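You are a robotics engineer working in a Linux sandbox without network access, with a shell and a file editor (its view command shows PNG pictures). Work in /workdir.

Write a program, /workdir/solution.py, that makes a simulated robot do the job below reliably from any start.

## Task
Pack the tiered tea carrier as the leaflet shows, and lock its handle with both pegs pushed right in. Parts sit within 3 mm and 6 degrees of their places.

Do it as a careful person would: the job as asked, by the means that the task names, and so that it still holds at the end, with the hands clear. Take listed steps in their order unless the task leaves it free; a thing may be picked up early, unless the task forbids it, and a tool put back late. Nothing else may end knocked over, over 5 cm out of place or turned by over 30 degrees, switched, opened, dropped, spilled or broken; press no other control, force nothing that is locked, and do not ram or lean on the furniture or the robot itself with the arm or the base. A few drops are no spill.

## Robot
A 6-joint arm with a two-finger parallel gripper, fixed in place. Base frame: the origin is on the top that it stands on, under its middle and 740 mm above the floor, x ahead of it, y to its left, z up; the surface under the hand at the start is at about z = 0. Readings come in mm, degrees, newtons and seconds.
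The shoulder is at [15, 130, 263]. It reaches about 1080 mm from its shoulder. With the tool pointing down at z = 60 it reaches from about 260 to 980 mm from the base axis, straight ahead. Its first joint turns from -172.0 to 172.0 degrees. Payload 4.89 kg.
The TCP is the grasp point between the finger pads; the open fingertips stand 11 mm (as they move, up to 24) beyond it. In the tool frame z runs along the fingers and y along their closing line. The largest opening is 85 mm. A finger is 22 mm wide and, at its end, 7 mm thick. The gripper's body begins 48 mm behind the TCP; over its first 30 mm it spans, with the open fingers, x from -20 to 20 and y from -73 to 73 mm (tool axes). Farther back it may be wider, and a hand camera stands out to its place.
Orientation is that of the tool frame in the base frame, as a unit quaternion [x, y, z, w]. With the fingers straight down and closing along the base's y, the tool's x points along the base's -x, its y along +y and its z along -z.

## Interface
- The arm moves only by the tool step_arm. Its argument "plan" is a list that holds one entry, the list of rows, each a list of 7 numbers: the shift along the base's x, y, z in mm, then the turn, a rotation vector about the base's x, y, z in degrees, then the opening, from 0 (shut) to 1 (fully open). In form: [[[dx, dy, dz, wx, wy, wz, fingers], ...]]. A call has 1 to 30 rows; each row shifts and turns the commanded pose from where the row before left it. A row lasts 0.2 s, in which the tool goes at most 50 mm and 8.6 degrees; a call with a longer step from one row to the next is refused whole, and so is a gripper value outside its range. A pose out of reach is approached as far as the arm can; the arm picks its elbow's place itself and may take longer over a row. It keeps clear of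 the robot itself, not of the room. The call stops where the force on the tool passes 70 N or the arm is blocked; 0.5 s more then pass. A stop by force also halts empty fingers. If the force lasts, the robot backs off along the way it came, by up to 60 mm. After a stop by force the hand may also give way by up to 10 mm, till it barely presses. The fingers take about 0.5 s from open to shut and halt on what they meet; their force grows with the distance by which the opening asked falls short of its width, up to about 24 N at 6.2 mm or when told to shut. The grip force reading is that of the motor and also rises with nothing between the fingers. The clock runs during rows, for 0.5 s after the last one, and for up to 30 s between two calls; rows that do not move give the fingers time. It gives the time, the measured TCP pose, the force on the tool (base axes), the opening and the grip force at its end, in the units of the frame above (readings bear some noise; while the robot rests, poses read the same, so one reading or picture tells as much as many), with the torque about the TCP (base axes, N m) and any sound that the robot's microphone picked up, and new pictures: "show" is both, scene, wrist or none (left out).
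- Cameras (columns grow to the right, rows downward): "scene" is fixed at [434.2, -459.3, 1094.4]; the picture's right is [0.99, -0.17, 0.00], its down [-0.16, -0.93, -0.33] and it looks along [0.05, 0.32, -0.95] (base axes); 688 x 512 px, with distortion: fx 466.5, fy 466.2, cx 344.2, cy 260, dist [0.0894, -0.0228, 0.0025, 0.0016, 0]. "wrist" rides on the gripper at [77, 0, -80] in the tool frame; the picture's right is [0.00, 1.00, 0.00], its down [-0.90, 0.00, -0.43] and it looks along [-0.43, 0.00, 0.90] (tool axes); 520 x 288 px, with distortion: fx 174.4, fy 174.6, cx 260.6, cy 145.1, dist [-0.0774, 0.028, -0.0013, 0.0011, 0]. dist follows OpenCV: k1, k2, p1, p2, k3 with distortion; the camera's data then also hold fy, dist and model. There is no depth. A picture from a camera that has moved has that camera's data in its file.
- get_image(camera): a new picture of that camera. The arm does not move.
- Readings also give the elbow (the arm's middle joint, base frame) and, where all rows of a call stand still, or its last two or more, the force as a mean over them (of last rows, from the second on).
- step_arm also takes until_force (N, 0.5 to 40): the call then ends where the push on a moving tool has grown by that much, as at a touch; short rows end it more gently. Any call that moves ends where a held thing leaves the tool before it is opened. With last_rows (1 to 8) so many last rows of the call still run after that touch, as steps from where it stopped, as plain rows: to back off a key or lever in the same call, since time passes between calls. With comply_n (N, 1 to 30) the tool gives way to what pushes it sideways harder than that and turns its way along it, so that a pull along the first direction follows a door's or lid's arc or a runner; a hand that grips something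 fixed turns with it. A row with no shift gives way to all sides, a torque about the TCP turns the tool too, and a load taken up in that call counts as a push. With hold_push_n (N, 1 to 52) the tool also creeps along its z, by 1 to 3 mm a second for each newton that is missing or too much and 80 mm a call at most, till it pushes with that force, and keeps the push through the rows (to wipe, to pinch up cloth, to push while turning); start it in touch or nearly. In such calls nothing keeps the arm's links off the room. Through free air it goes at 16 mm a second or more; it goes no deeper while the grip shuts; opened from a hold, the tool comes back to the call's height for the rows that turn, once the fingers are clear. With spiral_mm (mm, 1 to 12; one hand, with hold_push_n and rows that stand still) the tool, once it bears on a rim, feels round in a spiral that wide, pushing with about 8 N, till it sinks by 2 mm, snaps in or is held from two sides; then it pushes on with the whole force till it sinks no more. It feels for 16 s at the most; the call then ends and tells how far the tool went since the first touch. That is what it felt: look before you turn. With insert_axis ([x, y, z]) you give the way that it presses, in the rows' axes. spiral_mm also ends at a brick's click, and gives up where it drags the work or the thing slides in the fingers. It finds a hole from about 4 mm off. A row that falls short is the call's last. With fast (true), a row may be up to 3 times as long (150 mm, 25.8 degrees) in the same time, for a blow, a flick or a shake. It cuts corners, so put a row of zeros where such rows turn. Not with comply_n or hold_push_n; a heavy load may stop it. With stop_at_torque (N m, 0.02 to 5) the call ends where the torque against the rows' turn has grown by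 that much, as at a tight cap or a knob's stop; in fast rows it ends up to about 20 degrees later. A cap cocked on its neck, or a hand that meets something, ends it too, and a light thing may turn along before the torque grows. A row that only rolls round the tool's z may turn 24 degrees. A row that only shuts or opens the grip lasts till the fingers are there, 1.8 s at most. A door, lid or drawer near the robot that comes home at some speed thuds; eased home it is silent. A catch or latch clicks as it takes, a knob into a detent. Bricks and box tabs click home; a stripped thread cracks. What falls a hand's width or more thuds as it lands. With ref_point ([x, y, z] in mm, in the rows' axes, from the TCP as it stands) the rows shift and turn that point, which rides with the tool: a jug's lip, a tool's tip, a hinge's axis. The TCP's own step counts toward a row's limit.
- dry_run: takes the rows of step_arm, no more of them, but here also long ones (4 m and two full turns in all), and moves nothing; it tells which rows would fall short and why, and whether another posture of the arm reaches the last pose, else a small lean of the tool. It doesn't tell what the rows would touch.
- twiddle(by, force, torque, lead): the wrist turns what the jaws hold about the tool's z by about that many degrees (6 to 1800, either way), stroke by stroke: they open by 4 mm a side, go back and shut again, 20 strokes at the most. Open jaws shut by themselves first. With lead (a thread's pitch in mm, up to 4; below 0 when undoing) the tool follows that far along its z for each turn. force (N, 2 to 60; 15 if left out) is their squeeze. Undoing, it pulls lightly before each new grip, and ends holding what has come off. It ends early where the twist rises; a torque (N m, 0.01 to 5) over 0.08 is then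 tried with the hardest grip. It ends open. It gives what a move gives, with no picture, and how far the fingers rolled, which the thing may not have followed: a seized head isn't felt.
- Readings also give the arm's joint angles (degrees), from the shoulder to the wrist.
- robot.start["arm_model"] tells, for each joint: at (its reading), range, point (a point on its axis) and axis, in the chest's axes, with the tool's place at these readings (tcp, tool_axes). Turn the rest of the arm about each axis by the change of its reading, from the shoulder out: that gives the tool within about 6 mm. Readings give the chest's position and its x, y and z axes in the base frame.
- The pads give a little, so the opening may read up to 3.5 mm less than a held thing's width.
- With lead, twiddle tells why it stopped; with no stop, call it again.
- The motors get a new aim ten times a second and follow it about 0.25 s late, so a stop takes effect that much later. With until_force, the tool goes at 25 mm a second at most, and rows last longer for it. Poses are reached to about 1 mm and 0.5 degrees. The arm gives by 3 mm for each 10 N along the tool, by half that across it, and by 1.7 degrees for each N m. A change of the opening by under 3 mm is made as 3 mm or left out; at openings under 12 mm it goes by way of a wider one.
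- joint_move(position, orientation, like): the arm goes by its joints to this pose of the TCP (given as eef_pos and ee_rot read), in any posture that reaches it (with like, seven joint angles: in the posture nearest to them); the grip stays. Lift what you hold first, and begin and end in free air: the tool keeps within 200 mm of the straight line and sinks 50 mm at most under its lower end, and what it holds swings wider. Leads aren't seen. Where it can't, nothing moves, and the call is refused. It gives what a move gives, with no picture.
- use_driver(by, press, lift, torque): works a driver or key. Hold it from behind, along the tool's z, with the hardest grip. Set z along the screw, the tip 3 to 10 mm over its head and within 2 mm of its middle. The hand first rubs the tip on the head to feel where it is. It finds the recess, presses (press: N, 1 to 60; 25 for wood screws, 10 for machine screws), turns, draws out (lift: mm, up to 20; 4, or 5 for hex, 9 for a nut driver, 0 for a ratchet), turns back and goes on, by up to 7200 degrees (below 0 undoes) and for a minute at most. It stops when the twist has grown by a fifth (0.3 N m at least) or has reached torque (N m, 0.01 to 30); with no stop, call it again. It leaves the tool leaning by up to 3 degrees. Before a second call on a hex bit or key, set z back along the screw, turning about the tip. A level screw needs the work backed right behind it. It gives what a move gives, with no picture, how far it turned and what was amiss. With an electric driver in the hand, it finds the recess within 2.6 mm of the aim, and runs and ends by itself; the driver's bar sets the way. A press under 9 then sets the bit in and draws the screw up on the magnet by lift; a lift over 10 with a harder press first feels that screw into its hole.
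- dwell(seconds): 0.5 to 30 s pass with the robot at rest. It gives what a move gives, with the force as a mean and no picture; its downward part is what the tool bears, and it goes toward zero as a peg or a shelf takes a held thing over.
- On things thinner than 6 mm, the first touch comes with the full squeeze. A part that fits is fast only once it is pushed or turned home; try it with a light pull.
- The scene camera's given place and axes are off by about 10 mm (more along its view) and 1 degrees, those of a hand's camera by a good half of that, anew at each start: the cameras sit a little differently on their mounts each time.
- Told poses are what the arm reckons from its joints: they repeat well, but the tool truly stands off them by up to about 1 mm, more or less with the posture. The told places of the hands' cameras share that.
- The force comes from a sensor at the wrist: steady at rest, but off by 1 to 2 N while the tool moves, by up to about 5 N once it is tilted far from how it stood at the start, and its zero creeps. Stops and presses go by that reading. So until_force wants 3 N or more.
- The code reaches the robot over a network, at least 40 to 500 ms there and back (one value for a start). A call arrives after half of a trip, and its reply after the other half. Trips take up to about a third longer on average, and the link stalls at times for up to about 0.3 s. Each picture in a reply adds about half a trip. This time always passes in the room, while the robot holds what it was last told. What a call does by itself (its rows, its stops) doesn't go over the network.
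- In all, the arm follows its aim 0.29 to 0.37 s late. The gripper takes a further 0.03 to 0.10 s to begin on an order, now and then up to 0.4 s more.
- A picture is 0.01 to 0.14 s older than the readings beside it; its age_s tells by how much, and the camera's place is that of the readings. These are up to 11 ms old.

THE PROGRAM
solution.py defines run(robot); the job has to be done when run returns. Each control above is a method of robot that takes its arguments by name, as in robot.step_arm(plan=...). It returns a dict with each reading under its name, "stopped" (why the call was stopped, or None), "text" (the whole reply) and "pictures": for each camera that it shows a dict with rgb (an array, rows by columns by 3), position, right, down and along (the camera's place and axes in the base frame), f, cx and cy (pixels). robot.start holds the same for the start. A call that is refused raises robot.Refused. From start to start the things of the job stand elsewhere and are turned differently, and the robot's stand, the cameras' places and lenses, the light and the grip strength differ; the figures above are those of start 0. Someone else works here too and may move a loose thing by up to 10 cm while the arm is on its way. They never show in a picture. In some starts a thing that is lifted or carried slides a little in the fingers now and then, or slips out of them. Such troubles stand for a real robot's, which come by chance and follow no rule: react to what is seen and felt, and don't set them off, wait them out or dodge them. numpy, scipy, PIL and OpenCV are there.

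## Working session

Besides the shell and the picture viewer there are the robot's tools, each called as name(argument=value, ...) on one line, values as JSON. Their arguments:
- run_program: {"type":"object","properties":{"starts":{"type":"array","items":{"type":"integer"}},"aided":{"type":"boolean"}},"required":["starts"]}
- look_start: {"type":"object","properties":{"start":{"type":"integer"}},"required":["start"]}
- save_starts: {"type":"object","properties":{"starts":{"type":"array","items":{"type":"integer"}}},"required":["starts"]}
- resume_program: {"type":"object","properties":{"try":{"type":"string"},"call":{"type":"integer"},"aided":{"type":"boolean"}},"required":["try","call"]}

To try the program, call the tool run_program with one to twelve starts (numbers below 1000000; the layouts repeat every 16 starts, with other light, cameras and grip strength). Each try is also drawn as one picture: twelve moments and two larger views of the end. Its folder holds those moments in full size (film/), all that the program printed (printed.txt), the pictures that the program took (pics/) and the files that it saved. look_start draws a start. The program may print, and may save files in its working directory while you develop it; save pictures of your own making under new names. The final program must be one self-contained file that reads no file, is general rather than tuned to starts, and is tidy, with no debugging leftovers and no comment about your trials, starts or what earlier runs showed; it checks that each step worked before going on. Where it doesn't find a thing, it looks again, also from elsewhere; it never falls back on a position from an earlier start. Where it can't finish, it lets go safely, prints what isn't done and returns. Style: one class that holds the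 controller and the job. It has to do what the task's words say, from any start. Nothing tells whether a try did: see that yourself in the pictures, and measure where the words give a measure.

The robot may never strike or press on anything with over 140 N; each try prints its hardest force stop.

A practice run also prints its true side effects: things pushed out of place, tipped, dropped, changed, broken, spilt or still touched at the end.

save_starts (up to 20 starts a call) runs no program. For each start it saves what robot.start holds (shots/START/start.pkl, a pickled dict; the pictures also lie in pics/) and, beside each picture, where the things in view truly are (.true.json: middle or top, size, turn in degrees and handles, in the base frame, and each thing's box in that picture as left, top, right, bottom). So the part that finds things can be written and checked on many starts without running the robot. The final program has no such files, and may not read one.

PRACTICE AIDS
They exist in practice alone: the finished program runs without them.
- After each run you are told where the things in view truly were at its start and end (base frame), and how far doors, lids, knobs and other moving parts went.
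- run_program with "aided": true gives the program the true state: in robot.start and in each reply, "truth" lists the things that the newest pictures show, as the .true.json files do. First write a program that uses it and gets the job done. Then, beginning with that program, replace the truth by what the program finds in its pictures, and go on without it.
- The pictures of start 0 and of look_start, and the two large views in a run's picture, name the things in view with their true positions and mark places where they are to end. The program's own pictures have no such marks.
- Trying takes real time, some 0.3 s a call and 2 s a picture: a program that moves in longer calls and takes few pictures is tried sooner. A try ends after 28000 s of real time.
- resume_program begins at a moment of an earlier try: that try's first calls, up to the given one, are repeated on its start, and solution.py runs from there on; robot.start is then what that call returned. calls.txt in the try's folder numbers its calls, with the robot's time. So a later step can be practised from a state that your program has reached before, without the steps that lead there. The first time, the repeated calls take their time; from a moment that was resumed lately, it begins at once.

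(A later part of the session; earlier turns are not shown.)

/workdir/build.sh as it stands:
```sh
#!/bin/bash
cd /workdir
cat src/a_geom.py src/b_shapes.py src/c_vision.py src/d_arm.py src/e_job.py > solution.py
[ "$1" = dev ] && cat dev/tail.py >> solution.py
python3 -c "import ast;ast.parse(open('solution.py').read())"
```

```bash
cd /workdir; cat src/d_arm.py
```

```text
# ---------------------------------------------------------------- the arm

SHOULDER = np.array([60.0, 0.0, 263.0])
UPPER_ARM, FOREARM, SIDE_STEP, WRIST, HAND = 425.0, 392.0, 134.0, 100.0, 242.0
JOINT_RANGE = np.array([[-165, 165], [-90, 108], [14, 156.5], [-60, 268], [25, 155], [-170, 170]])
PLATE = np.array([[-130, 150, -216, 135, 70, 100]], float)
POLE = np.array([-90.0, -160.0])
DOWN = np.diag([1.0, -1.0, -1.0, 1.0])


def solve_arm(T):
    """The joint angles for a stack of tool poses, and the middles of balls that fill the links."""
    x, z = T[:, :3, 0], T[:, :3, 2]
    w = T[:, :3, 3] - HAND * z - SHOULDER
    q1 = np.arctan2(w[:, 1], w[:, 0]) - np.arcsin(SIDE_STEP / np.hypot(w[:, 0], w[:, 1]).clip(SIDE_STEP))
    out, side = np.c_[np.cos(q1), np.sin(q1), 0 * q1], np.c_[-np.sin(q1), np.cos(q1), 0 * q1]
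    q5 = np.arccos((z * side).sum(1).clip(-1, 1))
    link = np.cross(z, side) / np.sin(q5).clip(1e-6)[:, None]
    bend = w - WRIST * link
    reach, rise = (bend * out).sum(1), bend[:, 2]
    stretch = (reach ** 2 + rise ** 2 - UPPER_ARM ** 2 - FOREARM ** 2) / (2 * UPPER_ARM * FOREARM)
    q3 = np.arccos(stretch.clip(-1, 1)) - 3 * (stretch - 1).clip(0)  # below 0 where the pose is out of reach
    q2 = np.arctan2(reach, rise) - np.arctan2(FOREARM * np.sin(q3), UPPER_ARM + FOREARM * np.cos(q3))
    q4 = q2 + q3 + np.arctan2(link[:, 2], (link * out).sum(1))
    q6 = np.arctan2((np.cross(x, link) * z).sum(1), -(link * x).sum(1))

    def balls(*places):
        return np.stack(places, 1) + SHOULDER

    elbow = UPPER_ARM * (out * np.sin(q2)[:, None] + [0, 0, 1] * np.cos(q2)[:, None])
    fore = bend - SIDE_STEP * side
    return SimpleNamespace(
        joints=np.degrees(np.c_[q1, q2, q3, q4, q5, q6]), forward=(w * out).sum(1),
        upper=balls(*[SIDE_STEP * side + share * elbow for share in np.linspace(0, 1, 9)]),
        fore=balls(*[elbow + share * (fore - elbow) for share in np.linspace(0, 1, 9)]),
        wrist=balls((fore + bend) / 2, bend, bend - 20 * link, w, w - 20 * z, w + 60 * z))


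def hand_boxes(opening):
    h, tip = opening / 2, fingertip(opening)
    finger = [(-11, 11, h, h + 7.5, tip - 38, tip), (-9, 9, h, h + 14, tip - 38, tip - 8), (-15, 15, h, h + 30, -60, tip - 37)]
    wide = max(64, h + 32)
    return np.array(finger + [(x0, x1, -y1, -y0, z0, z1) for x0, x1, y0, y1, z0, z1 in finger]
                    + [(-20, 20, -wide, wide, -100, -48), (-52, -33, -17, 17, -128, -86), (68, 102, -16, 16, -122, -82),
                       (30, 80, -12, 12, -135, -100)] + round_boxes(41, -170, -78), float)


# ---------------------------------------------------------------- keeping clear

def middles(boxes):
    return (boxes[:, 1::2] + boxes[:, 0::2]) / 2


def halves(boxes):
    return (boxes[:, 1::2] - boxes[:, 0::2]) / 2


def ball_gaps(points, boxes):
    """For each set of points, the least distance from some boxes."""
    return np.linalg.norm((np.abs(points[:, :, None] - middles(boxes)) - halves(boxes)).clip(0), axis=3).min((1, 2))


def box_gaps(T, moving, fixed):
    """For each pose of some moving boxes, a lower bound of their distance from some fixed ones."""
    own, eye = np.swapaxes(T[:, :3, :3], 1, 2), np.broadcast_to(np.eye(3), (len(T), 3, 3))
    axes = np.concatenate([eye, own, np.cross(eye[:, :, None], own[:, None]).reshape(-1, 9, 3) + [0, 0, 1e-6]], 1)
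    axes /= np.linalg.norm(axes, axis=2, keepdims=True)
    apart = np.abs((axes @ np.swapaxes(carry(T, middles(moving)), 1, 2))[..., None] - (axes @ middles(fixed).T)[:, :, None])
    apart -= (np.abs(axes @ T[:, :3, :3]) @ halves(moving).T)[..., None] + (np.abs(axes) @ halves(fixed).T)[:, :, None]
    return apart.max(1).min((1, 2))


def body_gaps(T, boxes, obstacles):
    """The distance of a body from each obstacle (boxes, pose, margin), less that margin."""
    gaps = []
    for fixed, place, margin in obstacles:
        within = inv(place) @ T
        distance = box_gaps(within, hull(boxes), hull(fixed))
        near = distance < margin + 40
        if near.any():
            distance[near] = box_gaps(within[near], boxes, fixed)
        gaps.append(distance - margin)
    return np.array(gaps).reshape(-1, len(T)).T


def robot_gaps(T, boxes, arm):
    """The distance of a body from the robot's plate, pole, column and long links."""
    column = np.broadcast_to(SHOULDER - lattice([0], [0], (0, 50, 100, 150)), (len(T), 4, 3))
    pole = np.broadcast_to(lattice(POLE[:1], POLE[1:], range(120, 600, 40)), (len(T), 12, 3))
    into = inv(T)
    gaps = [ball_gaps(carry(into, balls), boxes) - radius for balls, radius in ((column, 85), (pole, 55), (arm.upper, 80), (arm.fore, 50))]
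    return np.c_[np.array(gaps).T, body_gaps(T, boxes, [(PLATE, np.eye(4), 4)])]


def table_gaps(T, boxes):
    """The height of a body's lowest corner above the table."""
    return carry(T, np.vstack([corners(box) for box in boxes]))[..., 2].min(1)


def clearances(T, opening, obstacles, load=None):
    """A row for each tool pose with the room that is left all round; below 0 the pose won't do.
    load: the boxes of a held part, its pose in the tool frame, and the obstacles that it must miss."""
    arm, hand = solve_arm(T), hand_boxes(opening)
    links = np.concatenate([arm.fore, arm.wrist], 1)
    columns = [3 * (arm.joints - JOINT_RANGE[:, 0]), 3 * (JOINT_RANGE[:, 1] - arm.joints), arm.forward - 110,
               np.linalg.norm(np.concatenate([links, arm.upper], 1)[..., :2] - POLE, axis=2).min(1) - 104,
               np.linalg.norm(arm.wrist[:, :, None] - arm.upper[:, None], axis=3).min((1, 2)) - 112,
               ball_gaps(links, PLATE) - 65, links[..., 2].min(1) - 70,
               robot_gaps(T, hand, arm), body_gaps(T, hand, obstacles), table_gaps(T, hand) - 1.5]
    columns += [ball_gaps(carry(inv(place), links), boxes) - 58 - margin for boxes, place, margin in obstacles]
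    if load:
        boxes, in_hand, others = load
        columns += [robot_gaps(T @ in_hand, boxes, arm), body_gaps(T @ in_hand, boxes, others), table_gaps(T @ in_hand, boxes)]
    return np.column_stack(columns)


def crowding(gaps):
    """A cost that grows as the room gets small."""
    return np.where(gaps.min(1) < 0, np.inf, np.exp(-gaps.clip(0) / 7).sum(1))


# ---------------------------------------------------------------- paths

def hand_pose(x, y, z, yaw, lean=0.0):
    """The tool points down with the camera towards yaw; a lean swings the fingers away from that side."""
    return pose(x, y, z, yaw, lean) @ DOWN


def shifted(T, shift):
    return pose(*shift) @ T


def polar(T):
    """A tool pose as bearing and distance from the base axis, height, and three angles."""
    x, y, z = T[:3, 3] - [SHOULDER[0], 0, 0]
    return np.r_[np.degrees(np.arctan2(y, x)), np.hypot(x, y), z, Rotation.from_matrix((T @ DOWN)[:3, :3]).as_euler("ZYX", degrees=True)]


def from_polar(c):
    c = np.atleast_2d(c)
    T = np.tile(np.eye(4), (len(c), 1, 1))
    T[:, :3, :3] = Rotation.from_euler("ZYX", c[:, 3:], degrees=True).as_matrix()
    T[:, :3, 3] = np.c_[SHOULDER[0] + c[:, 1] * np.cos(np.radians(c[:, 0])), c[:, 1] * np.sin(np.radians(c[:, 0])), c[:, 2]]
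    return T @ DOWN


def eased(rows):
    """The shares of a way that is gone in so many rows at full speed, with a soft start and end."""
    count = int(rows) + 3
    speed = np.minimum(np.minimum(np.arange(count), np.arange(count)[::-1]) * 0.45 + 0.3, 1)
    return np.cumsum(speed) / speed.sum()


def arc(a, b, pace):
    """Tool poses between two polar poses, about pace mm apart."""
    d = np.abs(b - a)
    rows = max(np.linalg.norm([np.radians(d[0]) * max(a[1], b[1]), d[1], d[2]]) / pace, (d[3] + np.hypot(d[4], d[5])) / 7.5)
    return from_polar(a + eased(rows)[:, None] * (b - a))


def line(A, B, pace, even=False):
    """Tool poses on the straight way between two poses, about pace mm apart."""
    step = untwist(inv(A) @ B)
    rows = max(np.linalg.norm(step[:3]) / pace, np.degrees(np.linalg.norm(step[3:])) / min(pace, 7))
    shares = np.linspace(0, 1, int(rows) + 2)[1:] if even else eased(rows)
    return np.array([A @ twist(share * step) for share in shares])


def through(keys, pace):
    return np.concatenate([line(A, B, pace) for A, B in zip(keys, keys[1:])])


def route(A, B, opening, obstacles, load=None, pace=40):
    """A clear way from one tool pose to another: up, round the base, and down. None if there is none."""
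    a, b = polar(A), polar(B)
    b[3] = a[3] + wrap(b[3] - a[3])
    ends = clearances(np.array([A, B]), opening, obstacles, load).min(0)
    excused = np.minimum(ends - 2, 0)
    best, least = None, np.inf
    options = itertools.product((0, 40, 90, 160), (0, 420, 520, 640), (False, True), (0, -360 * np.sign(b[3] - a[3])))
    for extra, rise, radius, slant, turn in sorted((o[0] / 200 + 0.4 * bool(o[1]) + 0.2 * o[2] + abs(o[3]) / 1000, *o) for o in options):
        if extra >= least - 0.2:
            break
        end = b + [0, 0, 0, turn, 0, 0]
        keys = np.array([a, a, a, end, end, end])
        keys[1:5, 2] = max(a[2], b[2]) + rise
        keys[2:4, 1] = radius or keys[2:4, 1]
        if slant:
            keys[[1, 4]] = a, end
            keys[2:4, 1] = radius or max(a[1], b[1])
        path = np.concatenate([A[None]] + [arc(p, q, pace) for p, q in zip(keys, keys[1:]) if np.abs(p - q).max() > 1e-6])
        if np.abs(np.diff(solve_arm(path).joints, axis=0)).max(initial=0) < 40:
            gaps = clearances(path, opening, obstacles, load).min(0)
            cost = extra + 3 * (crowding((gaps - excused)[None] / 2)[0] - crowding((ends - excused)[None] / 2)[0])
            if cost < least:
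                best, least = path, cost
    return best


def way_out(start, rise, opening, obstacles, load=None):
    """The shifts that lift the hand and its load, first drawing them out from under anything that overhangs them."""
    for distance in (0, 25, 50, 80):
        ways = [np.array([(0, 0, 0), (0, 0, 7), (x, y, 7), (x, y, rise)]) for x, y, _ in ring(distance, 16 if distance else 1)]
        costs = []
        for way in ways:
            shifts = np.vstack([np.linspace(a, b, 6) for a, b in zip(way, way[1:])] + [way[-1] + (0, 0, 40)])
            gaps = clearances(np.array([shifted(start, shift) for shift in shifts]), opening, obstacles, load)
            costs.append(crowding((gaps - np.minimum(gaps[0] - 1, 0)).min(0)[None])[0])
        for way in cheapest(ways, costs, 1):
            return list(way[1:] if distance else way[-1:])
    return None


# ---------------------------------------------------------------- ways to hold a part

def make_grips(width, wide, spots, floor, leans, slack=4):
    """Tool poses in a part's frame. width: of the part between the pads, give or take slack; wide: the opening to go for it;
    spots: (x, y, z, yaw, cost) between the pads; floor: how low they may go; loose: the opening to let go; rise: how far to lift it."""
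    poses, costs = [], []
    for (x, y, z, yaw, cost), lean in itertools.product(spots, leans):
        slope = np.radians(abs(lean))
        beyond = (z - floor - 11 * np.sin(slope)) / np.cos(slope)
        poses.append(hand_pose(x, y, z, yaw, lean) @ pose(z=beyond - fingertip(width)))
        costs.append(cost + ((lean + 3) / 25) ** 2)
    return SimpleNamespace(width=width, slack=slack, wide=wide, loose=width + 9, rise=45, poses=np.array(poses), costs=np.array(costs))


LEANS = (0, -8, 8, -16, 16, -24, 24, -32, 32, -40, 40)
TIER_GRIPS = make_grips(6, 30, [(x, 52, 38, yaw, abs(x) / 20) for x in (0, -15, 15, -30, 30) for yaw in (0, 180)]
                        + [(77, y, 38, yaw, 1 + abs(y) / 20) for y in (0, -15, 15) for yaw in (90, -90)], 20, LEANS + (-48, 48))
CADDY_GRIPS = make_grips(47.5, 68, [(0, 0, 26, 0, 0)], 13, LEANS + (-48, 48))
GRIPS = {
    "caddy tier": TIER_GRIPS,
    "cup tier": TIER_GRIPS,
    "green caddy": CADDY_GRIPS,
    "yellow caddy": CADDY_GRIPS,
    "cup": make_grips(40, 62, [(0, 0, 30, 0, 0)], 15, LEANS),
    "lid": make_grips(20, 44, [(0, 0, 25, yaw, 0.2 * bool(yaw)) for yaw in range(0, 180, 30)], 15.5, LEANS),
    "handle": make_grips(17.7, 42, [(x, 0, 45, 0, abs(x) / 10) for x in (0, -15, 15)], 27, LEANS),
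    "peg": make_grips(16, 36, [(x, 0, 12, yaw, (-4 - x) / 4 + yaw / 120) for x in (-4.5, -7) for yaw in (0, 180)], 3, LEANS),
}
GRIPS.update({lie: make_grips(width, width + 24, [(0, 0, height, 0, 0), (0, 0, height, 180, 2)], max(3, height - 12), LEANS + (-48, 48, -56))
              for lie, (*_, height, width, _) in LIES.items()})


def seen_from(T, grips, **changes):
    return SimpleNamespace(**{**vars(grips), "poses": T @ grips.poses, **changes})


# A handle on its side is taken with one finger under its bar. Stood on its edge, it sinks upright as the fingers open.
GRIPS["handle on its side"] = seen_from(own_frame("handle on its side") @ pose(z=45, roll=90), make_grips(
    14, 28, [(x, 0, 3, yaw, abs(x) / 20) for x in (0, -22, 22) for yaw in (0, 180)], -3, LEANS[:7]), loose=52)


def lid_flip(turn, half):
    """A lid that stands on its knob is pinched at a slant by an edge, half its size from its middle, and swings in line with
    the fingers. Gives the holds, the lid's pose when it is let go with its far edge on the table, and its pose after the swing."""
    pinch = pose(yaw=turn) @ pose(-half, 0, 18, pitch=42) @ pose(z=18.5)
    in_pinch = pose(half, 0, -24.5, -turn) @ own_frame("lid upside down")
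    grips = make_grips(13, 40, [(x, 0, 0, yaw, abs(x) / 20) for x in (0, -20, 20, -40, 40) for yaw in (0, 180)], -16.3, LEANS[:7], 12.5)
    down = pose(half, 0, 0, pitch=32) @ pose(-2 * half, 0, 1.5, roll=180) @ in_pinch
    return seen_from(pinch @ pose(pitch=-90) @ pose(yaw=90), grips, loose=80, rise=130), down, pinch @ in_pinch


LID_FLIPS = [lid_flip(90, 55), lid_flip(0, 80)]


def spare_grips(width, x, floor, across, skew):
    """Holds that are only good for moving a part; one that is askew turns the part as the fingers close."""
    yaws = [(across + turn + share * skew, abs(share)) for turn in (0, 180) for share in (0, -0.5, 0.5, -1, 1)]
    spots = [(*pose(x, 0, floor + 9, yaw)[:3] @ [off, 0, 0, 1], yaw, cost + abs(off) / 5) for yaw, cost in yaws for off in (0, -5, 5)]
    return make_grips(width, width + 22, spots, floor, (0, -18, 18, -34, 34), 8)


# For a part that lies too close to something for its usual holds.
SPARE_GRIPS = {
    "handle": [seen_from(about((0, 0, 45), pose(roll=roll)), make_grips(20, 34, [(0, 0, 45, yaw, 0) for yaw in (0, 180)], 33, LEANS, 5))
               for roll in (22, 40)],
    "peg": [spare_grips(16, 0, 3, 0, 32), spare_grips(17.5, 0, 10, 90, 32)],
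    "peg on end": [spare_grips(16, 0, 3, 0, 32), spare_grips(20, 0, 3, 90, 32)],
    "peg upside down": [spare_grips(16, 0, 3, 0, 32), spare_grips(43, -12.7, 3, 90, 4)],
    "cup on its side": [spare_grips(39, 0, 8, 0, 20), spare_grips(34.5, 3, 2, 90, 16)],
    **{f"peg on its {side} side": [spare_grips(20, 0, 3, 0, 32), spare_grips(43, -12.7, 2, 90, 4)] for side in ("left", "right")},
    **{f"{colour} caddy on its side": [spare_grips(47.5, 0, 12, 0, 20), spare_grips(33, 0, 12, 90, 16)] for colour in ("green", "yellow")},
}

# As seen from a peg's seat: where its head can stand on the handle beside the post, and the slant,
# a little nose down, with which its head rides onto the handle.
PEG_REST = pose(-9.4, 17)
PEG_SLANT = pose(29, 0, 4.7) @ pose(pitch=1.5) @ pose(-29, 0, -4.5)

# Tool poses in a peg's frame at which the shut fingertips touch the back of its head, low down.
PEG_PUSHES = np.array([pose(-8.6, 0, 3.5, 0, -lean) @ hand_pose(-11, 0, fingertip(0), yaw) if lean >= 0 else
                       pose(-8.6, 0, 19, 0, -lean) @ hand_pose(-11, 0, fingertip(0) - 12, yaw)
                       for lean in (4, 14, 24, -6, -16) for yaw in (0, 180)])


def turns(period):
    """The turns that leave a part with this period as it is."""
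    return np.array([pose(yaw=yaw) for yaw in np.arange(0, 360, period or 15)])


def nearest_turn(period, T, like):
    """The pose T of a part, turned in a way that leaves it as it is to be most like another."""
    turn = yaw_of(inv(T) @ like)
    return T @ pose(yaw=period * round(turn / period) if period else turn)
```

```bash
cd /workdir; sed -n 1,290p src/c_vision.py
```

```text
# ---------------------------------------------------------------- pictures

CAMERA_MOUNT = pose(76.84, 0, -80) @ pose(pitch=-25.43) @ pose(yaw=90)

# Ranges of log(red / green), log(blue / green) and log(brightness), less those of the table top.
COLOURS = {
    "table": ((-0.06, 0.06), (-0.2, 0.09), (-1.8, 0.7)),
    "dark": ((0.03, 0.5), (-0.5, 0.0), (-9, -0.3)),
    "white": ((0.045, 0.3), (-0.38, -0.04), (-1.6, 1.2)),
    "paper": ((0.08, 0.3), (-0.4, -0.09), (-0.5, 0.9)),
    "red": ((0.52, 9), (-1.0, 0.2), (-9, 9)),
    "tan": ((0.17, 0.6), (-0.9, -0.22), (-1.4, 0.7)),
    "gold": ((0.17, 0.48), (-1.0, -0.38), (-1.3, 0.7)),
    "yellow": ((0.17, 0.62), (-9, -0.42), (-1.4, 0.9)),
    "deep yellow": ((0.17, 0.62), (-9, -0.72), (-2.2, 0.9)),
    "green": ((-9, 0.0), (-9, -0.16), (-2.0, 0.7)),
}
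UNLIKE_GOLD = {"yellow": "deep yellow"}


def fingertip(opening):
    """How far the fingertips stand beyond the TCP."""
    return 24 - 13 * (opening / 85) ** 2


def camera_pose(picture):
    T = pose(*picture["position"])
    T[:3, :3] = Rotation.from_matrix(np.array([picture["right"], picture["down"], picture["along"]]).T).as_matrix()
    return T


def make_view(picture, camera):
    """A picture without distortion, with its camera's pose and the pixels that count."""
    K = np.array([[picture["f"], 0, picture["cx"]], [0, picture.get("fy", picture["f"]), picture["cy"]], [0, 0, 1.0]])
    height, width = picture["rgb"].shape[:2]
    u, v = cv2.initUndistortRectifyMap(K, np.array(picture.get("dist", [0] * 5), float), None, K, (width, height), cv2.CV_32FC1)
    rgb = cv2.remap(picture["rgb"].astype(np.float32), u, v, cv2.INTER_CUBIC, borderMode=cv2.BORDER_REPLICATE)
    rgb = cv2.GaussianBlur(rgb.clip(0, 255), (0, 0), 0.6)
    valid = ((u > 1) & (u < width - 2) & (v > 1) & (v < height - 2)).astype(np.uint8)
    valid[[0, -1]] = valid[:, [0, -1]] = 0
    log = np.log(rgb + 8)
    tone = np.dstack([log[..., 0] - log[..., 1], log[..., 2] - log[..., 1], log.mean(2)])
    return SimpleNamespace(K=K, rgb=rgb, tone=tone, valid=valid, camera=camera, tool=None, table=None, maps={})


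def project(view, points):
    """Pixels and depths of points in the base frame."""
    q = (points - view.camera[:3, 3].astype(points.dtype)) @ (view.camera[:3, :3] @ view.K.T).astype(points.dtype)
    return np.where(q[..., 2:] > 10, q[..., :2] / np.maximum(q[..., 2:], 10), -1), q[..., 2]


def pixels(view, uv):
    height, width = view.valid.shape
    return (uv[..., 1] + 0.5).clip(0, height - 1).astype(np.intp), (uv[..., 0] + 0.5).clip(0, width - 1).astype(np.intp)


def mask_hand(view, opening, margin):
    h, tip = opening / 2, fingertip(opening)
    pieces = [corners((-11, 11, h, h + 7, tip - 38, tip)), corners((-9, 9, h, h + 14, tip - 38, tip - 4)),
              np.array([(x, y, z) for x in (-15, 15) for y, z in ((h, tip - 37), (h + 30, tip - 37), (max(66, h + 34), -75), (h * 0.4, -70))]),
              corners((-20, 20, 0, 37, -80, -56))]
    hand = np.zeros_like(view.valid)
    for piece, side in itertools.product(pieces, (-1, 1)):
        ahead = carry(inv(view.camera) @ view.tool, piece * [1, side, 1]).clip([-np.inf, -np.inf, 11])
        uv = project(view, carry(view.camera, ahead))[0]
        cv2.fillConvexPoly(hand, cv2.convexHull(uv.round().astype(np.int32)), 1)
    view.valid[cv2.dilate(hand, cv2.getStructuringElement(cv2.MORPH_ELLIPSE, (2 * margin + 1,) * 2)) > 0] = 0


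def table_tone(view):
    """The table top is the bluest of the large bright areas."""
    tone = view.tone[view.valid > 0][::5]
    tone = tone[tone[:, 2] > np.percentile(tone[:, 2], 90) - 0.9]
    blue = tone[:, 1] - tone[:, 0]
    low, high = np.percentile(blue, [70, 90])
    return np.median(tone[(blue >= low) & (blue <= high)], axis=0)


def colour_map(view, colour):
    """How well each pixel fits a colour, from 0 to 1."""
    if colour not in view.maps:
        fit = np.ones(view.valid.shape, np.float32)
        for channel, ((low, high), soft) in enumerate(zip(COLOURS[colour], (0.05, 0.06, 0.4))):
            value = view.tone[..., channel] - view.table[channel]
            fit = np.minimum(fit, np.minimum(value - low, high - value) / soft + 0.5)
        view.maps[colour] = fit.clip(0, 1) * view.valid
    return view.maps[colour]


def blocked(points, eye, boxes, margin):
    """Which points are hidden from the eye by boxes that are grown by a margin."""
    ray = (eye - points)[:, None] + 1e-9
    a, b = (boxes[:, 0::2] - margin - points[:, None]) / ray, (boxes[:, 1::2] + margin - points[:, None]) / ray
    return (np.minimum(a, b).max(2).clip(0) < np.maximum(a, b).min(2).clip(None, 1)).any(1)


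# ---------------------------------------------------------------- finding a part by its colours

def colour_score(shape, view, places, yaw):
    """How much the picture looks like the part at each of these places, from 0 to 1."""
    turn = pose(yaw=yaw)[:3, :3].T.astype(np.float32)
    places = places.astype(np.float32)[:, None]
    total, seen, own = 0, 0, np.maximum.reduce([colour_map(view, UNLIKE_GOLD.get(colour, colour)) for colour, _ in shape.skin])
    for colour, points in shape.skin:
        at = pixels(view, project(view, places + points.astype(np.float32) @ turn)[0])
        total = total + colour_map(view, colour)[at].sum(1) / (view.valid[at].sum(1) + 0.5)
        seen = seen + view.valid[at].mean(1) / len(shape.skin)
    beside = places + shape.halo[:, :3].astype(np.float32) @ turn
    near_side = ((view.camera[:2, 3] - beside[..., :2]) * (shape.halo[:, 3:] @ turn[:2, :2])).sum(2) > 0
    beside[..., 2] = np.where(near_side, places[..., 2], beside[..., 2])
    at = pixels(view, project(view, beside)[0])
    other = view.valid[at] - own[at]
    apart = np.where(places[..., 2] < 2, (other + colour_map(view, "table")[at]) / 2, other).sum(1) / (view.valid[at].sum(1) + 0.5)
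    return total / len(shape.skin) * apart * (seen / 0.7).clip(0, 1)


def search(shape, view, centre, radius, count):
    """The best few distinct poses of a part that stands within a radius of a centre."""
    steps = np.arange(-(radius // shape.cell), radius // shape.cell + 1) * shape.cell
    places = np.stack(np.meshgrid(steps, steps, [0]), -1).reshape(-1, 3)
    places = (places[np.linalg.norm(places, axis=1) <= radius] + centre).astype(np.float32)
    at = pixels(view, project(view, places + np.float32([0, 0, shape.height]))[0])
    places = places[np.maximum.reduce([colour_map(view, colour)[at] for colour in shape.colours]) > (0.3 if radius > 50 else -1)]
    size = np.linalg.norm(shape.halo[:, :2], axis=1).max()
    at = pixels(view, project(view, places[:, None] + ring(size + 12, 12, 10).astype(np.float32))[0])
    places = places[(colour_map(view, "table")[at].sum(1) >= 0.33 * view.valid[at].sum(1)) | (centre[2] > 2)]
    if not len(places):
        return []
    yaws = np.arange(0, max(shape.period, 1), min(20, 700 / size))
    scores = np.array([colour_score(shape, view, places, yaw) for yaw in yaws])
    best, found = scores.max(0), []
    while len(found) < count and best.max() > 0.3:
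        i = best.argmax()
        near = places[i] + lattice(*[np.linspace(-1, 1, 5) * shape.cell] * 2, [0])
        turns = yaws[scores[:, i].argmax()] + np.linspace(-1, 1, 7 if shape.period else 1) * min(20, 700 / size)
        fine = np.array([colour_score(shape, view, near, yaw) for yaw in turns])
        weight = np.exp((fine - fine.max()) / 0.02)
        found.append(pose(*weight.sum(0) @ near / weight.sum(), weight.sum(1) @ turns / weight.sum()))
        best[np.linalg.norm(places - places[i], axis=1) < max(30, 0.5 * size)] = 0
    return found


# ---------------------------------------------------------------- fitting a part's edges

def match_edges(shape, T, view, reach, screens=()):
    """Look, up to reach pixels aside, for the picture's edge at each edge sample that is in view."""
    eye = carry(inv(T), view.camera[None, :3, 3])[0]
    edges = shape.edges
    sight = eye - edges[:, :3]
    front = np.c_[(edges[:, 6:9] * sight).sum(1), (edges[:, 9:12] * sight).sum(1)] > 0
    outline = front[:, 0] != front[:, 1]
    points = carry(T, edges[:, :3])
    uv, depth = project(view, points)
    along = project(view, points + edges[:, 3:6] @ T[:3, :3].T)[0] - uv
    length = np.linalg.norm(along, axis=1)
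    keep = (outline | (front[:, 0] & (edges[:, 12] != SMOOTH))) & (view.valid[pixels(view, uv)] > 0)
    keep &= length > 0.3 * view.K[0, 0] / np.maximum(depth, 10)
    keep[keep] = ~blocked(edges[keep, :3], eye, shape.boxes, -0.45)
    for boxes, S in screens:
        into = inv(S)
        keep[keep] = ~blocked(carry(into, points[keep]), carry(into, view.camera[None, :3, 3])[0], boxes, 0.7)
    edges, uv, outline, along = edges[keep], uv[keep], outline[keep], along[keep] / length[keep, None]
    normal = np.c_[along[:, 1], -along[:, 0]]

    apart = uv[None] - uv[:, None]
    rival = (np.abs(normal @ normal.T) > 0.9) & (np.abs((apart * normal[:, None]).sum(2)) < 2.6)
    rival &= (np.abs((apart * along[:, None]).sum(2)) < 5) & (outline[None] >= outline[:, None])
    rival &= np.linalg.norm(np.cross(edges[None, :, :3] - edges[:, None, :3], edges[:, None, 3:6]), axis=2) > 2.5
    keep = ~rival.any(1)
    edges, uv, outline, along, normal = edges[keep], uv[keep], outline[keep], along[keep], normal[keep]
    if not len(uv):
        return None

    # Blur makes a thin bright rim look wider than it is.
    rim = edges[:, 12] == BRIGHT_RIM
    inward = ((project(view, carry(T, edges[:, :3] - 1.15 * edges[:, 9:12]))[0] - uv) * normal).sum(1)
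    blur = (rim * (inward - np.sign(inward) * np.cbrt(np.abs(inward) ** 3 + 1.5)))[:, None] * normal

    offsets = np.arange(-reach - 1, reach + 1.01, 0.25)
    profile = 0
    for aside in (-1, 0, 1):
        grid = ((uv + blur)[:, None] + offsets[:, None] * normal[:, None] + aside * along[:, None]).astype(np.float32)
        profile = profile + cv2.remap(view.rgb, grid[..., 0], grid[..., 1], cv2.INTER_CUBIC, borderMode=cv2.BORDER_REPLICATE)
    change = (profile[:, 4:] - profile[:, :-4]) * 40 / np.exp(view.table[2])
    slope = np.linalg.norm(change, axis=2)
    slope[rim] = (np.sign(inward)[:, None] * (change @ [1.8, 0.5, -0.6]))[rim]
    inner, offsets = slope[:, 2:-2], offsets[4:-4]
    merit = ((inner >= slope[:, 1:-3]) & (inner > slope[:, 3:-1])) * inner.clip(0, 50) * np.exp(-(offsets / reach) ** 2)
    i, rows = merit.argmax(1), np.arange(len(uv))
    before, peak, after = slope[rows, i], slope[rows, i + 2], slope[rows, i + 4]
    offset = offsets[i] + 0.5 * np.clip(0.5 * (before - after) / np.minimum(before - 2 * peak + after, -1e-6), -1, 1)
    hit = (merit.max(1) > 0) & (peak > 7)
    weight = hit * (peak / 30).clip(0, 1) * np.where(outline | rim, 1, 0.6)
    return SimpleNamespace(points=edges[:, :3], pixel=uv + offset[:, None] * normal, normal=normal, weight=weight,
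                           heading=edges[:, 3:6] ** 2, outline=outline | rim, close=hit & (np.abs(offset) < 0.9))


def edge_rows(match, T, view, scale):
    """Weighted misfits in pixels, and how they change with a step of the part and of the camera."""
    points = carry(T, match.points)
    uv, depth = project(view, points)
    misfit = ((uv - match.pixel) * match.normal).sum(1)
    pull = np.c_[match.normal, -(match.normal * uv).sum(1)] @ view.K / depth.clip(10)[:, None]
    on_part = pull @ view.camera[:3, :3].T @ T[:3, :3]
    weight = (match.weight / np.sqrt(1 + (misfit / scale) ** 2))[:, None]
    return (weight[:, 0] * misfit, weight * np.c_[on_part, np.cross(match.points, on_part)],
            -weight * np.c_[pull, np.cross(carry(inv(view.camera), points), pull)])


ON_TABLE, PERCHED = (30, 30, 0.01, 0.01, 0.01, 20), (5, 5, 2, 3, 3, 5)


def firmness(spread):
    return np.diag(0.7 / np.r_[spread[:3], np.radians(spread[3:])])


def fit_edges(shape, T, views, spread=ON_TABLE, reach=3.0, screens=()):
    """Refine a pose. spread: how far it may be off along and about its own axes; screens: what may hide
    the part. Gives the pose, the share of the outline that fits and the number of its samples."""
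    prior = firmness(spread if shape.period else (*spread[:5], 0.001))
    start, step, matches = T, np.zeros(6), []
    for span in (reach, reach, (reach + 1.5) / 2, 1.75, 1.5, 1.5):
        matches = [(m, view) for view in views if (m := match_edges(shape, T, view, span, screens))]
        for _ in range(3 * bool(matches)):
            rows = [edge_rows(m, T, view, span / 4) for m, view in matches]
            A = np.vstack([r[1] for r in rows] + [prior])
            step = step - np.linalg.lstsq(A, np.concatenate([r[0] for r in rows] + [prior @ step]), rcond=None)[0]
            T = start @ twist(step)
    count = sum((m.heading[m.outline].sum(0) for m, _ in matches), np.zeros(3))
    close = sum((m.heading[m.outline & m.close].sum(0) for m, _ in matches), np.zeros(3))
    share = close.sum() / (count.sum() + 3)
    return SimpleNamespace(shape=shape, T=T, share=(share + ((close + 3 * share) / (count + 3))[:2].min()) / 2, count=count.sum(), matches=matches)


def search_edges(shape, T, view, screens, count):
    """Rough poses within a hand's width of T: those at which most of the outline falls on edges that run the same way."""
    across, down = (cv2.Sobel(cv2.GaussianBlur(view.rgb, (0, 0), 0.8), cv2.CV_32F, dx, 1 - dx) / np.exp(view.table[2]) for dx in (1, 0))
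    slopes = np.array([np.linalg.norm(np.cos(a) * down - np.sin(a) * across, axis=2) for a in np.radians(range(0, 180, 15))])
    lines = (2 * slopes - 0.3).clip(0, 1) * (slopes > 0.95 * slopes.max(0)) * view.valid
    lines = uniform_filter(lines, (1, 3, 3))
    shifts, options, scores = lattice(*[range(-110, 111, 5)] * 2, [0]), [], []
    for turned in (T @ pose(yaw=yaw) for yaw in range(-90, 90, 3)):
        if match := match_edges(shape, turned, view, 1, screens):
            normal, points = match.normal[match.outline], carry(turned, match.points[match.outline])
            heading = np.round(np.degrees(np.arctan2(normal[:, 0], -normal[:, 1])) / 15).astype(int) % 12
            at = pixels(view, project(view, np.float32(shifts[:, None] + points))[0])
            scores += list(lines[(heading, *at)].sum(1) / (view.valid[at].sum(1) + 0.3 * len(points) + 10))
            options += [(turned, shift) for shift in shifts]
    return [pose(*shift) @ turned for turned, shift in cheapest(options, -np.array(scores), count)]


def calibrate(fits, views, mount):
    """Find the hand camera's true mount from parts on the table that several pictures show.
    fits: for each part its shape, its pose and its edges matched in those pictures."""
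    prior = np.zeros((6 + 6 * len(fits),) * 2)
    prior[:6, :6] = firmness((8, 8, 8, 0.8, 0.8, 0.8))
    for i in range(6, len(prior), 6):
        prior[i:i + 6, i:i + 6] = firmness((100, 100, 0.1, 0.03, 0.03, 100))
    starts = [fit.T for fit in fits]
    step = np.r_[untwist(inv(CAMERA_MOUNT) @ mount), np.zeros(6 * len(fits))]
    for reach in (2.5, 2.0, 1.5, 1.5, 0):
        for scale in (4 * reach, reach, 0.5, 0.4) if reach else ():
            A, b = [prior], [prior @ step]
            for i, fit in enumerate(fits):
                for match, view in fit.matches:
                    misfit, by_part, by_camera = edge_rows(match, fit.T, view, scale)
                    A.append(np.c_[by_camera, np.zeros((len(misfit), 6 * i)), by_part, np.zeros((len(misfit), 6 * (len(fits) - i - 1)))])
                    b.append(misfit)
            step = step - np.linalg.lstsq(np.vstack(A), np.concatenate(b), rcond=None)[0]
            mount = CAMERA_MOUNT @ twist(step[:6])
            for view in views:
                view.camera = view.tool @ mount
            for fit, start, own in zip(fits, starts, step[6:].reshape(-1, 6)):
                fit.T = start @ twist(own)
        for fit in fits if reach else ():
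            fit.matches = [(m, view) for _, view in fit.matches if (m := match_edges(fit.shape, fit.T, view, reach))]
    return mount


# ---------------------------------------------------------------- telling a part from other things

def goldness(views, T, points):
    """High on a tier's gold inlay, low in its red pockets even where they glare."""
    at = [(view, pixels(view, project(view, carry(T, points))[0])) for view in views]
    return -np.concatenate([view.tone[p][view.valid[p] > 0, :2].sum(1) for view, p in at] + [[0]]).mean()


def judge(kind, T, views, screens=()):
    """Fit a part to all the pictures that show it, and rate how well both outline and colours agree."""
```

```bash
cd /workdir; sed -n 290,540p src/c_vision.py
```

```text
    """Fit a part to all the pictures that show it, and rate how well both outline and colours agree."""
    shape, spread = SHAPES[kind], ON_TABLE if T[2, 3] < 2 and tilt_of(T) < 1 else PERCHED
    views = [view for view in views if shown(shape, T, view) > 0.55]
    fit = fit_edges(shape, T, views, spread, screens=screens)
    if 0.3 < fit.share < 0.65:
        others = [fit_edges(shape, fit.T @ pose(*shift), views, spread, screens=screens) for shift in ring(5, 4)]
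        fit = max([fit] + others, key=lambda other: other.share + 0.1 * (other is fit))
    scores = sorted(colour_score(shape, view, fit.T[None, :3, 3], yaw_of(fit.T))[0] for view in views)
    fit.quality = fit.share * (np.mean(scores[len(scores) // 3:] or [0]) if tilt_of(T) < 15 else 0.5)
    if "tier" in kind and tilt_of(T) < 15:
        two = goldness(views, fit.T, lattice((-24, 24), (-8, 0, 8), [12])) < goldness(views, fit.T, lattice((-2, 2), (-8, 0, 8), [12]))
        fit.quality *= two == (kind == "caddy tier")
    return fit


def shown(shape, T, view):
    """The share of a part that lies in the usable area of a picture."""
    return view.valid[pixels(view, project(view, carry(T, shape.edges[::5, :3]))[0])].mean()


def best_guess(kind, views, centre, radius):
    """The rough pose of a big part, from the one picture that shows it best."""
    shape, best, most = SHAPES[kind], None, 0.4
    for view in views:
        for T in search(shape, view, centre, radius, 2):
            fit = fit_edges(shape, T, [view])
            quality = fit.share * colour_score(shape, view, fit.T[None, :3, 3], yaw_of(fit.T))[0] * shown(shape, fit.T, view)
            if quality > most:
                best, most = fit.T, quality
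        if most > 0.62:
            break
    return best


def table_outline(views):
    """The hull of the largest patch of the table's plane that looks like the table top."""
    steps = np.arange(-1400, 1400, 14, dtype=np.float32)
    grid = np.dstack([*np.meshgrid(steps, steps), np.zeros((len(steps),) * 2, np.float32)])
    at = [(view, pixels(view, project(view, grid)[0])) for view in views]
    votes = sum(colour_map(view, "table")[p] - 0.5 * view.valid[p] for view, p in at)
    patches = cv2.connectedComponents(cv2.morphologyEx((votes > 0.3).astype(np.uint8), cv2.MORPH_OPEN, np.ones((3, 3), np.uint8)))[1]
    return cv2.convexHull(np.ascontiguousarray(grid[patches == np.bincount(patches.ravel())[1:].argmax() + 1, :2]))


def find_leaflet(views, centre, radius):
    """The pose of the leaning board: paper all over, table before it, no paper beside or above it."""
    def on_board(xs, ups):
        return lattice(xs, ups, [0]) @ np.array([[1, 0, 0], [0, 0.451, 0.892], [0, 0, 0]]) - [0, 67, 0]

    inside, across = (12, 80, 150, 220, 285), (-198, -100, 0, 100, 198)
    probes = [("paper", 1, on_board(across, inside)), ("paper", 1, on_board(across, [12])), ("paper", 1, on_board(across[::4], inside)),
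              ("paper", 0, on_board([-225], inside)), ("paper", 0, on_board([225], inside)), ("paper", 0, on_board(across, [315])),
              ("table", 1, lattice(across, [-82], [0]))]

    def rate(places, yaw, probes):
        score = 1
        for colour, wanted, points in probes:
            points = (places[:, None] + carry(pose(yaw=yaw), points)).astype(np.float32)
            at = [(view, pixels(view, project(view, points)[0])) for view in views]
            good = sum((view.valid[p] * (1 - wanted) + (2 * wanted - 1) * colour_map(view, colour)[p]).sum(1) for view, p in at)
            score = score * (good + 0.3) / (sum(view.valid[p].sum(1) for view, p in at) + 1)
        return score

    places = centre + lattice(*[np.arange(-radius, radius + 1, 16)] * 2, [0])
    if radius > 100:
        places = places[rate(places, 0, [("paper", 1, ring(20, 4, 110)), ("paper", 1, ring(20, 4, 150))]) > 0.25]
    yaws = np.arange(0, 360, 6)
    for cell, least in ((8, 0.01), (4, 0.04), (2, 0.06)):
        scores = np.array([rate(places, yaw, probes) for yaw in yaws]).reshape(len(yaws), -1)
        if scores.max(initial=0) < least:
            return None
        i, j = np.unravel_index(scores.argmax(), scores.shape)
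        best = pose(*places[j], yaws[i])
        places, yaws = places[j] + lattice(*[np.arange(-3, 4) * cell] * 2, [0]), yaws[i] + np.arange(-3, 4) * cell / 4
    return best


# ---------------------------------------------------------------- a part that has fallen

def silhouette(view, lumps):
    """The pixels that convex lumps, given by their corners in the base frame, take up."""
    image = np.zeros_like(view.valid)
    for uv, depth in zip(*project(view, lumps)):
        if depth.min() > 10:
            cv2.fillConvexPoly(image, cv2.convexHull((16 * uv).astype(np.int32)), 1, shift=4)
    return image


def before_table(view, outline):
    """The pixels whose lines of sight end on the table."""
    rays = np.c_[outline[:, 0], np.zeros(len(outline))] - view.camera[:3, 3]
    sides = np.cross(np.roll(rays, -1, axis=0), rays)
    sides *= np.sign(sides[0] @ rays.mean(0))
    rows, columns = np.ogrid[:view.valid.shape[0], :view.valid.shape[1]]
    return np.all([a * columns + b * rows + c > 0 for a, b, c in sides @ view.camera[:3, :3] @ inv(view.K)], axis=0)


def make_mask(kind, view, known):
    """Which pixels have a part's colours (tint), and which could belong to it (solid): on the bare table, all that isn't table.
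    known: the table's outline and the lumps of other things, the small ones first; those with the part's colours don't count."""
    tint = np.maximum.reduce([colour_map(view, colour) for colour in SHAPES[kind].colours])
    distinct = np.maximum.reduce([colour_map(view, UNLIKE_GOLD.get(colour, colour)) for colour in SHAPES[kind].colours])
    solid, valid = 1 - colour_map(view, "table"), view.valid * before_table(view, known.outline)
    for lumps in known.things:
        area = cv2.dilate(silhouette(view, lumps), np.ones((5, 5), np.uint8)) * valid > 0
        solid[area] = tint[area] = distinct[area]
        valid[area] = tint[area].sum() < 0.3 * area.sum()
    return SimpleNamespace(K=view.K, camera=view.camera, valid=valid, tint=tint * valid, solid=solid * valid)


def locate(shape, masks, known, place, radius, count):
    """The few spots round a place where the pictures agree best on a lump of the part's colour and size
    that rests on the table or on a known thing."""
    cell, reach = shape.size / 5, shape.size + 5
    steps = np.arange(-radius - shape.size, radius + shape.size, cell)
    grid = (np.stack(np.meshgrid(steps, steps, np.arange(0, 200, cell)), -1) + [*place[:2], 0]).astype(np.float32)
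    at = [(mask, pixels(mask, project(mask, grid)[0])) for mask in masks]
    tint = np.mean([np.where(mask.valid[p], mask.tint[p], 0.6) for mask, p in at], axis=0)
    solid = np.min([np.where(mask.valid[p], mask.solid[p], 0.6) for mask, p in at], axis=0)
    filled = tint * solid * (sum(mask.valid[p] for mask, p in at) > 1)
    score = uniform_filter(filled, 5) * (1 - uniform_filter(tint, (13, 13, 1))) ** 2
    grid, score, spots = grid[score > 0.06].astype(float), score[score > 0.06], []
    support = grid[:, 2]
    for lump in itertools.chain(*known.things):
        support = np.minimum(support, np.linalg.norm(grid - grid.clip(lump.min(0), lump.max(0)), axis=1))
    score *= (support < reach) & (np.linalg.norm(grid[:, :2] - place[:2], axis=1) < radius)
    while len(spots) < count and score.any():
        spots.append(grid[score.argmax()])
        score[np.linalg.norm((grid - spots[-1]) * [1, 1, 0.3], axis=1) < 1.5 * shape.size] = 0
    return spots


def close_up(mask, point, radius):
    """The piece of a mask round a point, at a set size."""
    uv, depth = project(mask, point[None])
    zoom = 64 * max(depth[0], 10) / (mask.K[0, 0] * radius)
    A = np.c_[zoom * np.eye(2), 64 - zoom * uv[0]]
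    solid, valid = (cv2.warpAffine(image, A, (128, 128)) for image in (mask.solid, mask.valid))
    return SimpleNamespace(K=np.r_[A, [[0, 0, 1]]] @ mask.K, camera=mask.camera, valid=valid, solid=solid * valid)


def overlap(shape, T, masks):
    """How well a part's silhouette agrees with some close-ups, from 0 to 1."""
    both, either = 0, 100
    for mask in masks:
        inside = silhouette(mask, carry(T, shape.lumps))
        around = cv2.dilate(inside, np.ones((13, 13), np.uint8)) - inside
        both += cv2.mean(mask.solid, inside)[0] * cv2.countNonZero(inside)
        either += cv2.countNonZero(inside * mask.valid) + cv2.mean(mask.solid, around)[0] * cv2.countNonZero(around)
    return both / either


def fit_silhouette(shape, T, masks):
    """Refine a rough pose in all six ways. A level pose is preferred, and none may reach into the table."""
    scale = np.r_[np.full(3, shape.size / 6), 0.15, 0.15, 0.15 * bool(shape.period)]

    def moved(step):
        return T @ about(shape.middle, twist(step * scale))

    def cost(step):
        S = moved(step)
        return (0.04 * tilt_of(S) - 0.5 * min(carry(S, shape.lumps)[..., 2].min(), 0)) / shape.size - overlap(shape, S, masks)

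    step = np.zeros(6)
    for reach in (1.5, -1.5, 1, -0.5):
        best = minimize(cost, step, method="Nelder-Mead", options={"initial_simplex": step + reach * np.eye(7, 6), "maxfev": 120})
        step = best.x
    return moved(step), -best.fun


def level_pose(shape, middle, yaw):
    """A level pose with the part's middle at a point, or standing on the table if it is about that low."""
    T = pose(*middle, yaw) @ pose(*-shape.middle)
    T[2, 3] *= T[2, 3] > 2.5
    return T


def middle_of(shape, T):
    return carry(T, shape.middle[None])[0]


def levelled(shape, T):
    return level_pose(shape, middle_of(shape, T), yaw_of(T))


def band(views, T):
    """How clearly a line runs round a caddy where its lid should end."""
    total = 0
    for view in views:
        sight = view.camera[:3, 3] - carry(T, ring(23.7, 72, 16))
        facing = (ring(1, 72) @ T[:3, :3].T * sight).sum(1) / np.linalg.norm(sight, axis=1)
        uv = np.float32([project(view, carry(T, ring(23.7, 72, z)))[0] for z in np.arange(18, 28.1, 0.5)])
        tone = uniform_filter(cv2.remap(view.tone, uv[..., 0], uv[..., 1], cv2.INTER_CUBIC), (1, 5, 1), mode="wrap")
        ridge = np.linalg.norm(2 * tone[5:-5] - tone[:-10] - tone[10:], axis=2)
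        total += (ridge * (facing - 0.3).clip(0) * view.valid[pixels(view, uv[10])]).sum(1).max()
    return total


def redness(views, T):
    """Above 0 if the pictures agree that a lid's top is red and its underside is not."""
    face = carry(T, lattice((-55, -35, 35, 55), (-28, 0, 28), [9]))
    at = [(view, pixels(view, project(view, face)[0])) for view in views]
    return sum(np.sign((inv(T) @ view.camera)[2, 3]) * (colour_map(view, "red")[p] - 0.4 * view.valid[p]).sum() for view, p in at)


def rough_poses(shape, spot, slant, masks, count):
    """The few turns of a slanted part at a spot that suit some close-ups best, each also turned end for end."""
    poses = [level_pose(shape, spot, yaw) @ about(shape.middle, slant) for yaw in range(0, 360 if shape.period else 1, 15)]
    poses = [pose(z=-min(carry(T, shape.lumps)[..., 2].min(), 0)) @ T for T in poses]
    poses = cheapest(poses, [-overlap(shape, T, masks) for T in poses], count)
    return [T @ about(shape.middle, pose(yaw=turn)) for T in poses for turn in range(0, shape.period or 1, 180)]


def find_lie(kind, views, known, place):
    """How a part lies near a place that several pictures show from different sides, with a rating of how well that fits them.
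    A big part may also lean on something, and its edges tell more than its silhouette."""
    masks = [make_mask(kind, view, known) for view in views]
    spot = (locate(SHAPES[kind], masks, known, place, 50, 1) or [place])[0]
    masks, fits, big = [close_up(mask, spot, 2 * SHAPES[kind].size) for mask in masks], [], SHAPES[kind].period == 180
    lies, slants = [kind] + [lie for lie in LIES if lie.startswith(kind + " ")], big * [pose(roll=35), pose(roll=65), pose(pitch=50)]
    for lie, slant, count in [(lie, pose(), 1) for lie in lies] + [(kind, slant, 4) for slant in slants]:
        shape, own = SHAPES[lie], own_frame(lie)
        for T in rough_poses(shape, spot, slant, masks, count):
            T, rating = fit_silhouette(shape, T, masks)
            starts = [T @ own] + ([levelled(shape, T) @ own, fit_edges(SHAPES[kind], T @ own, views, (8,) * 6, 9).T] if big else [])
            edges = max((fit_edges(SHAPES[kind], start, views, (3, 3, 3, 4, 4, 4)) for start in starts), key=lambda fit: fit.share)
            rating += (edges.share - rating) * (0.6 if big else 0.3)
            fits.append(SimpleNamespace(lie=lie, T=edges.T @ inv(own) if edges.share > 0.5 else T, rating=rating))
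    best = max(fits, key=lambda fit: fit.rating + 0.05 * (big and tilt_of(fit.T @ own_frame(fit.lie)) < 70))
    if big:
        T = best.T @ own_frame(best.lie)
        if kind == "lid" and redness(views, T) < 0:
            T = T @ about((0, 0, 9), pose(roll=180))
        options = [(lie, T @ pose(yaw=turn) @ inv(own_frame(lie))) for lie in lies if not lie.endswith("edge") for turn in (0, 180)]
        best.lie, best.T = min(options, key=lambda option: tilt_of(option[1]) - 45 * (option[0] == kind))
    if kind.endswith("caddy"):
        other = {kind: kind + " upside down", kind + " upside down": kind}.get(best.lie, best.lie)
        ends = [(best.lie, best.T), (other, best.T @ pose(yaw=180))]
        best.lie, best.T = max(ends, key=lambda end: band(views, end[1] @ own_frame(end[0])) * (1.15 if end[0] == kind else 1))
    return best
```

```bash
cd /workdir; ./build.sh dev; ls dev/hook.py 2>&1
```

```text
ls: cannot access 'dev/hook.py': No such file or directory
```

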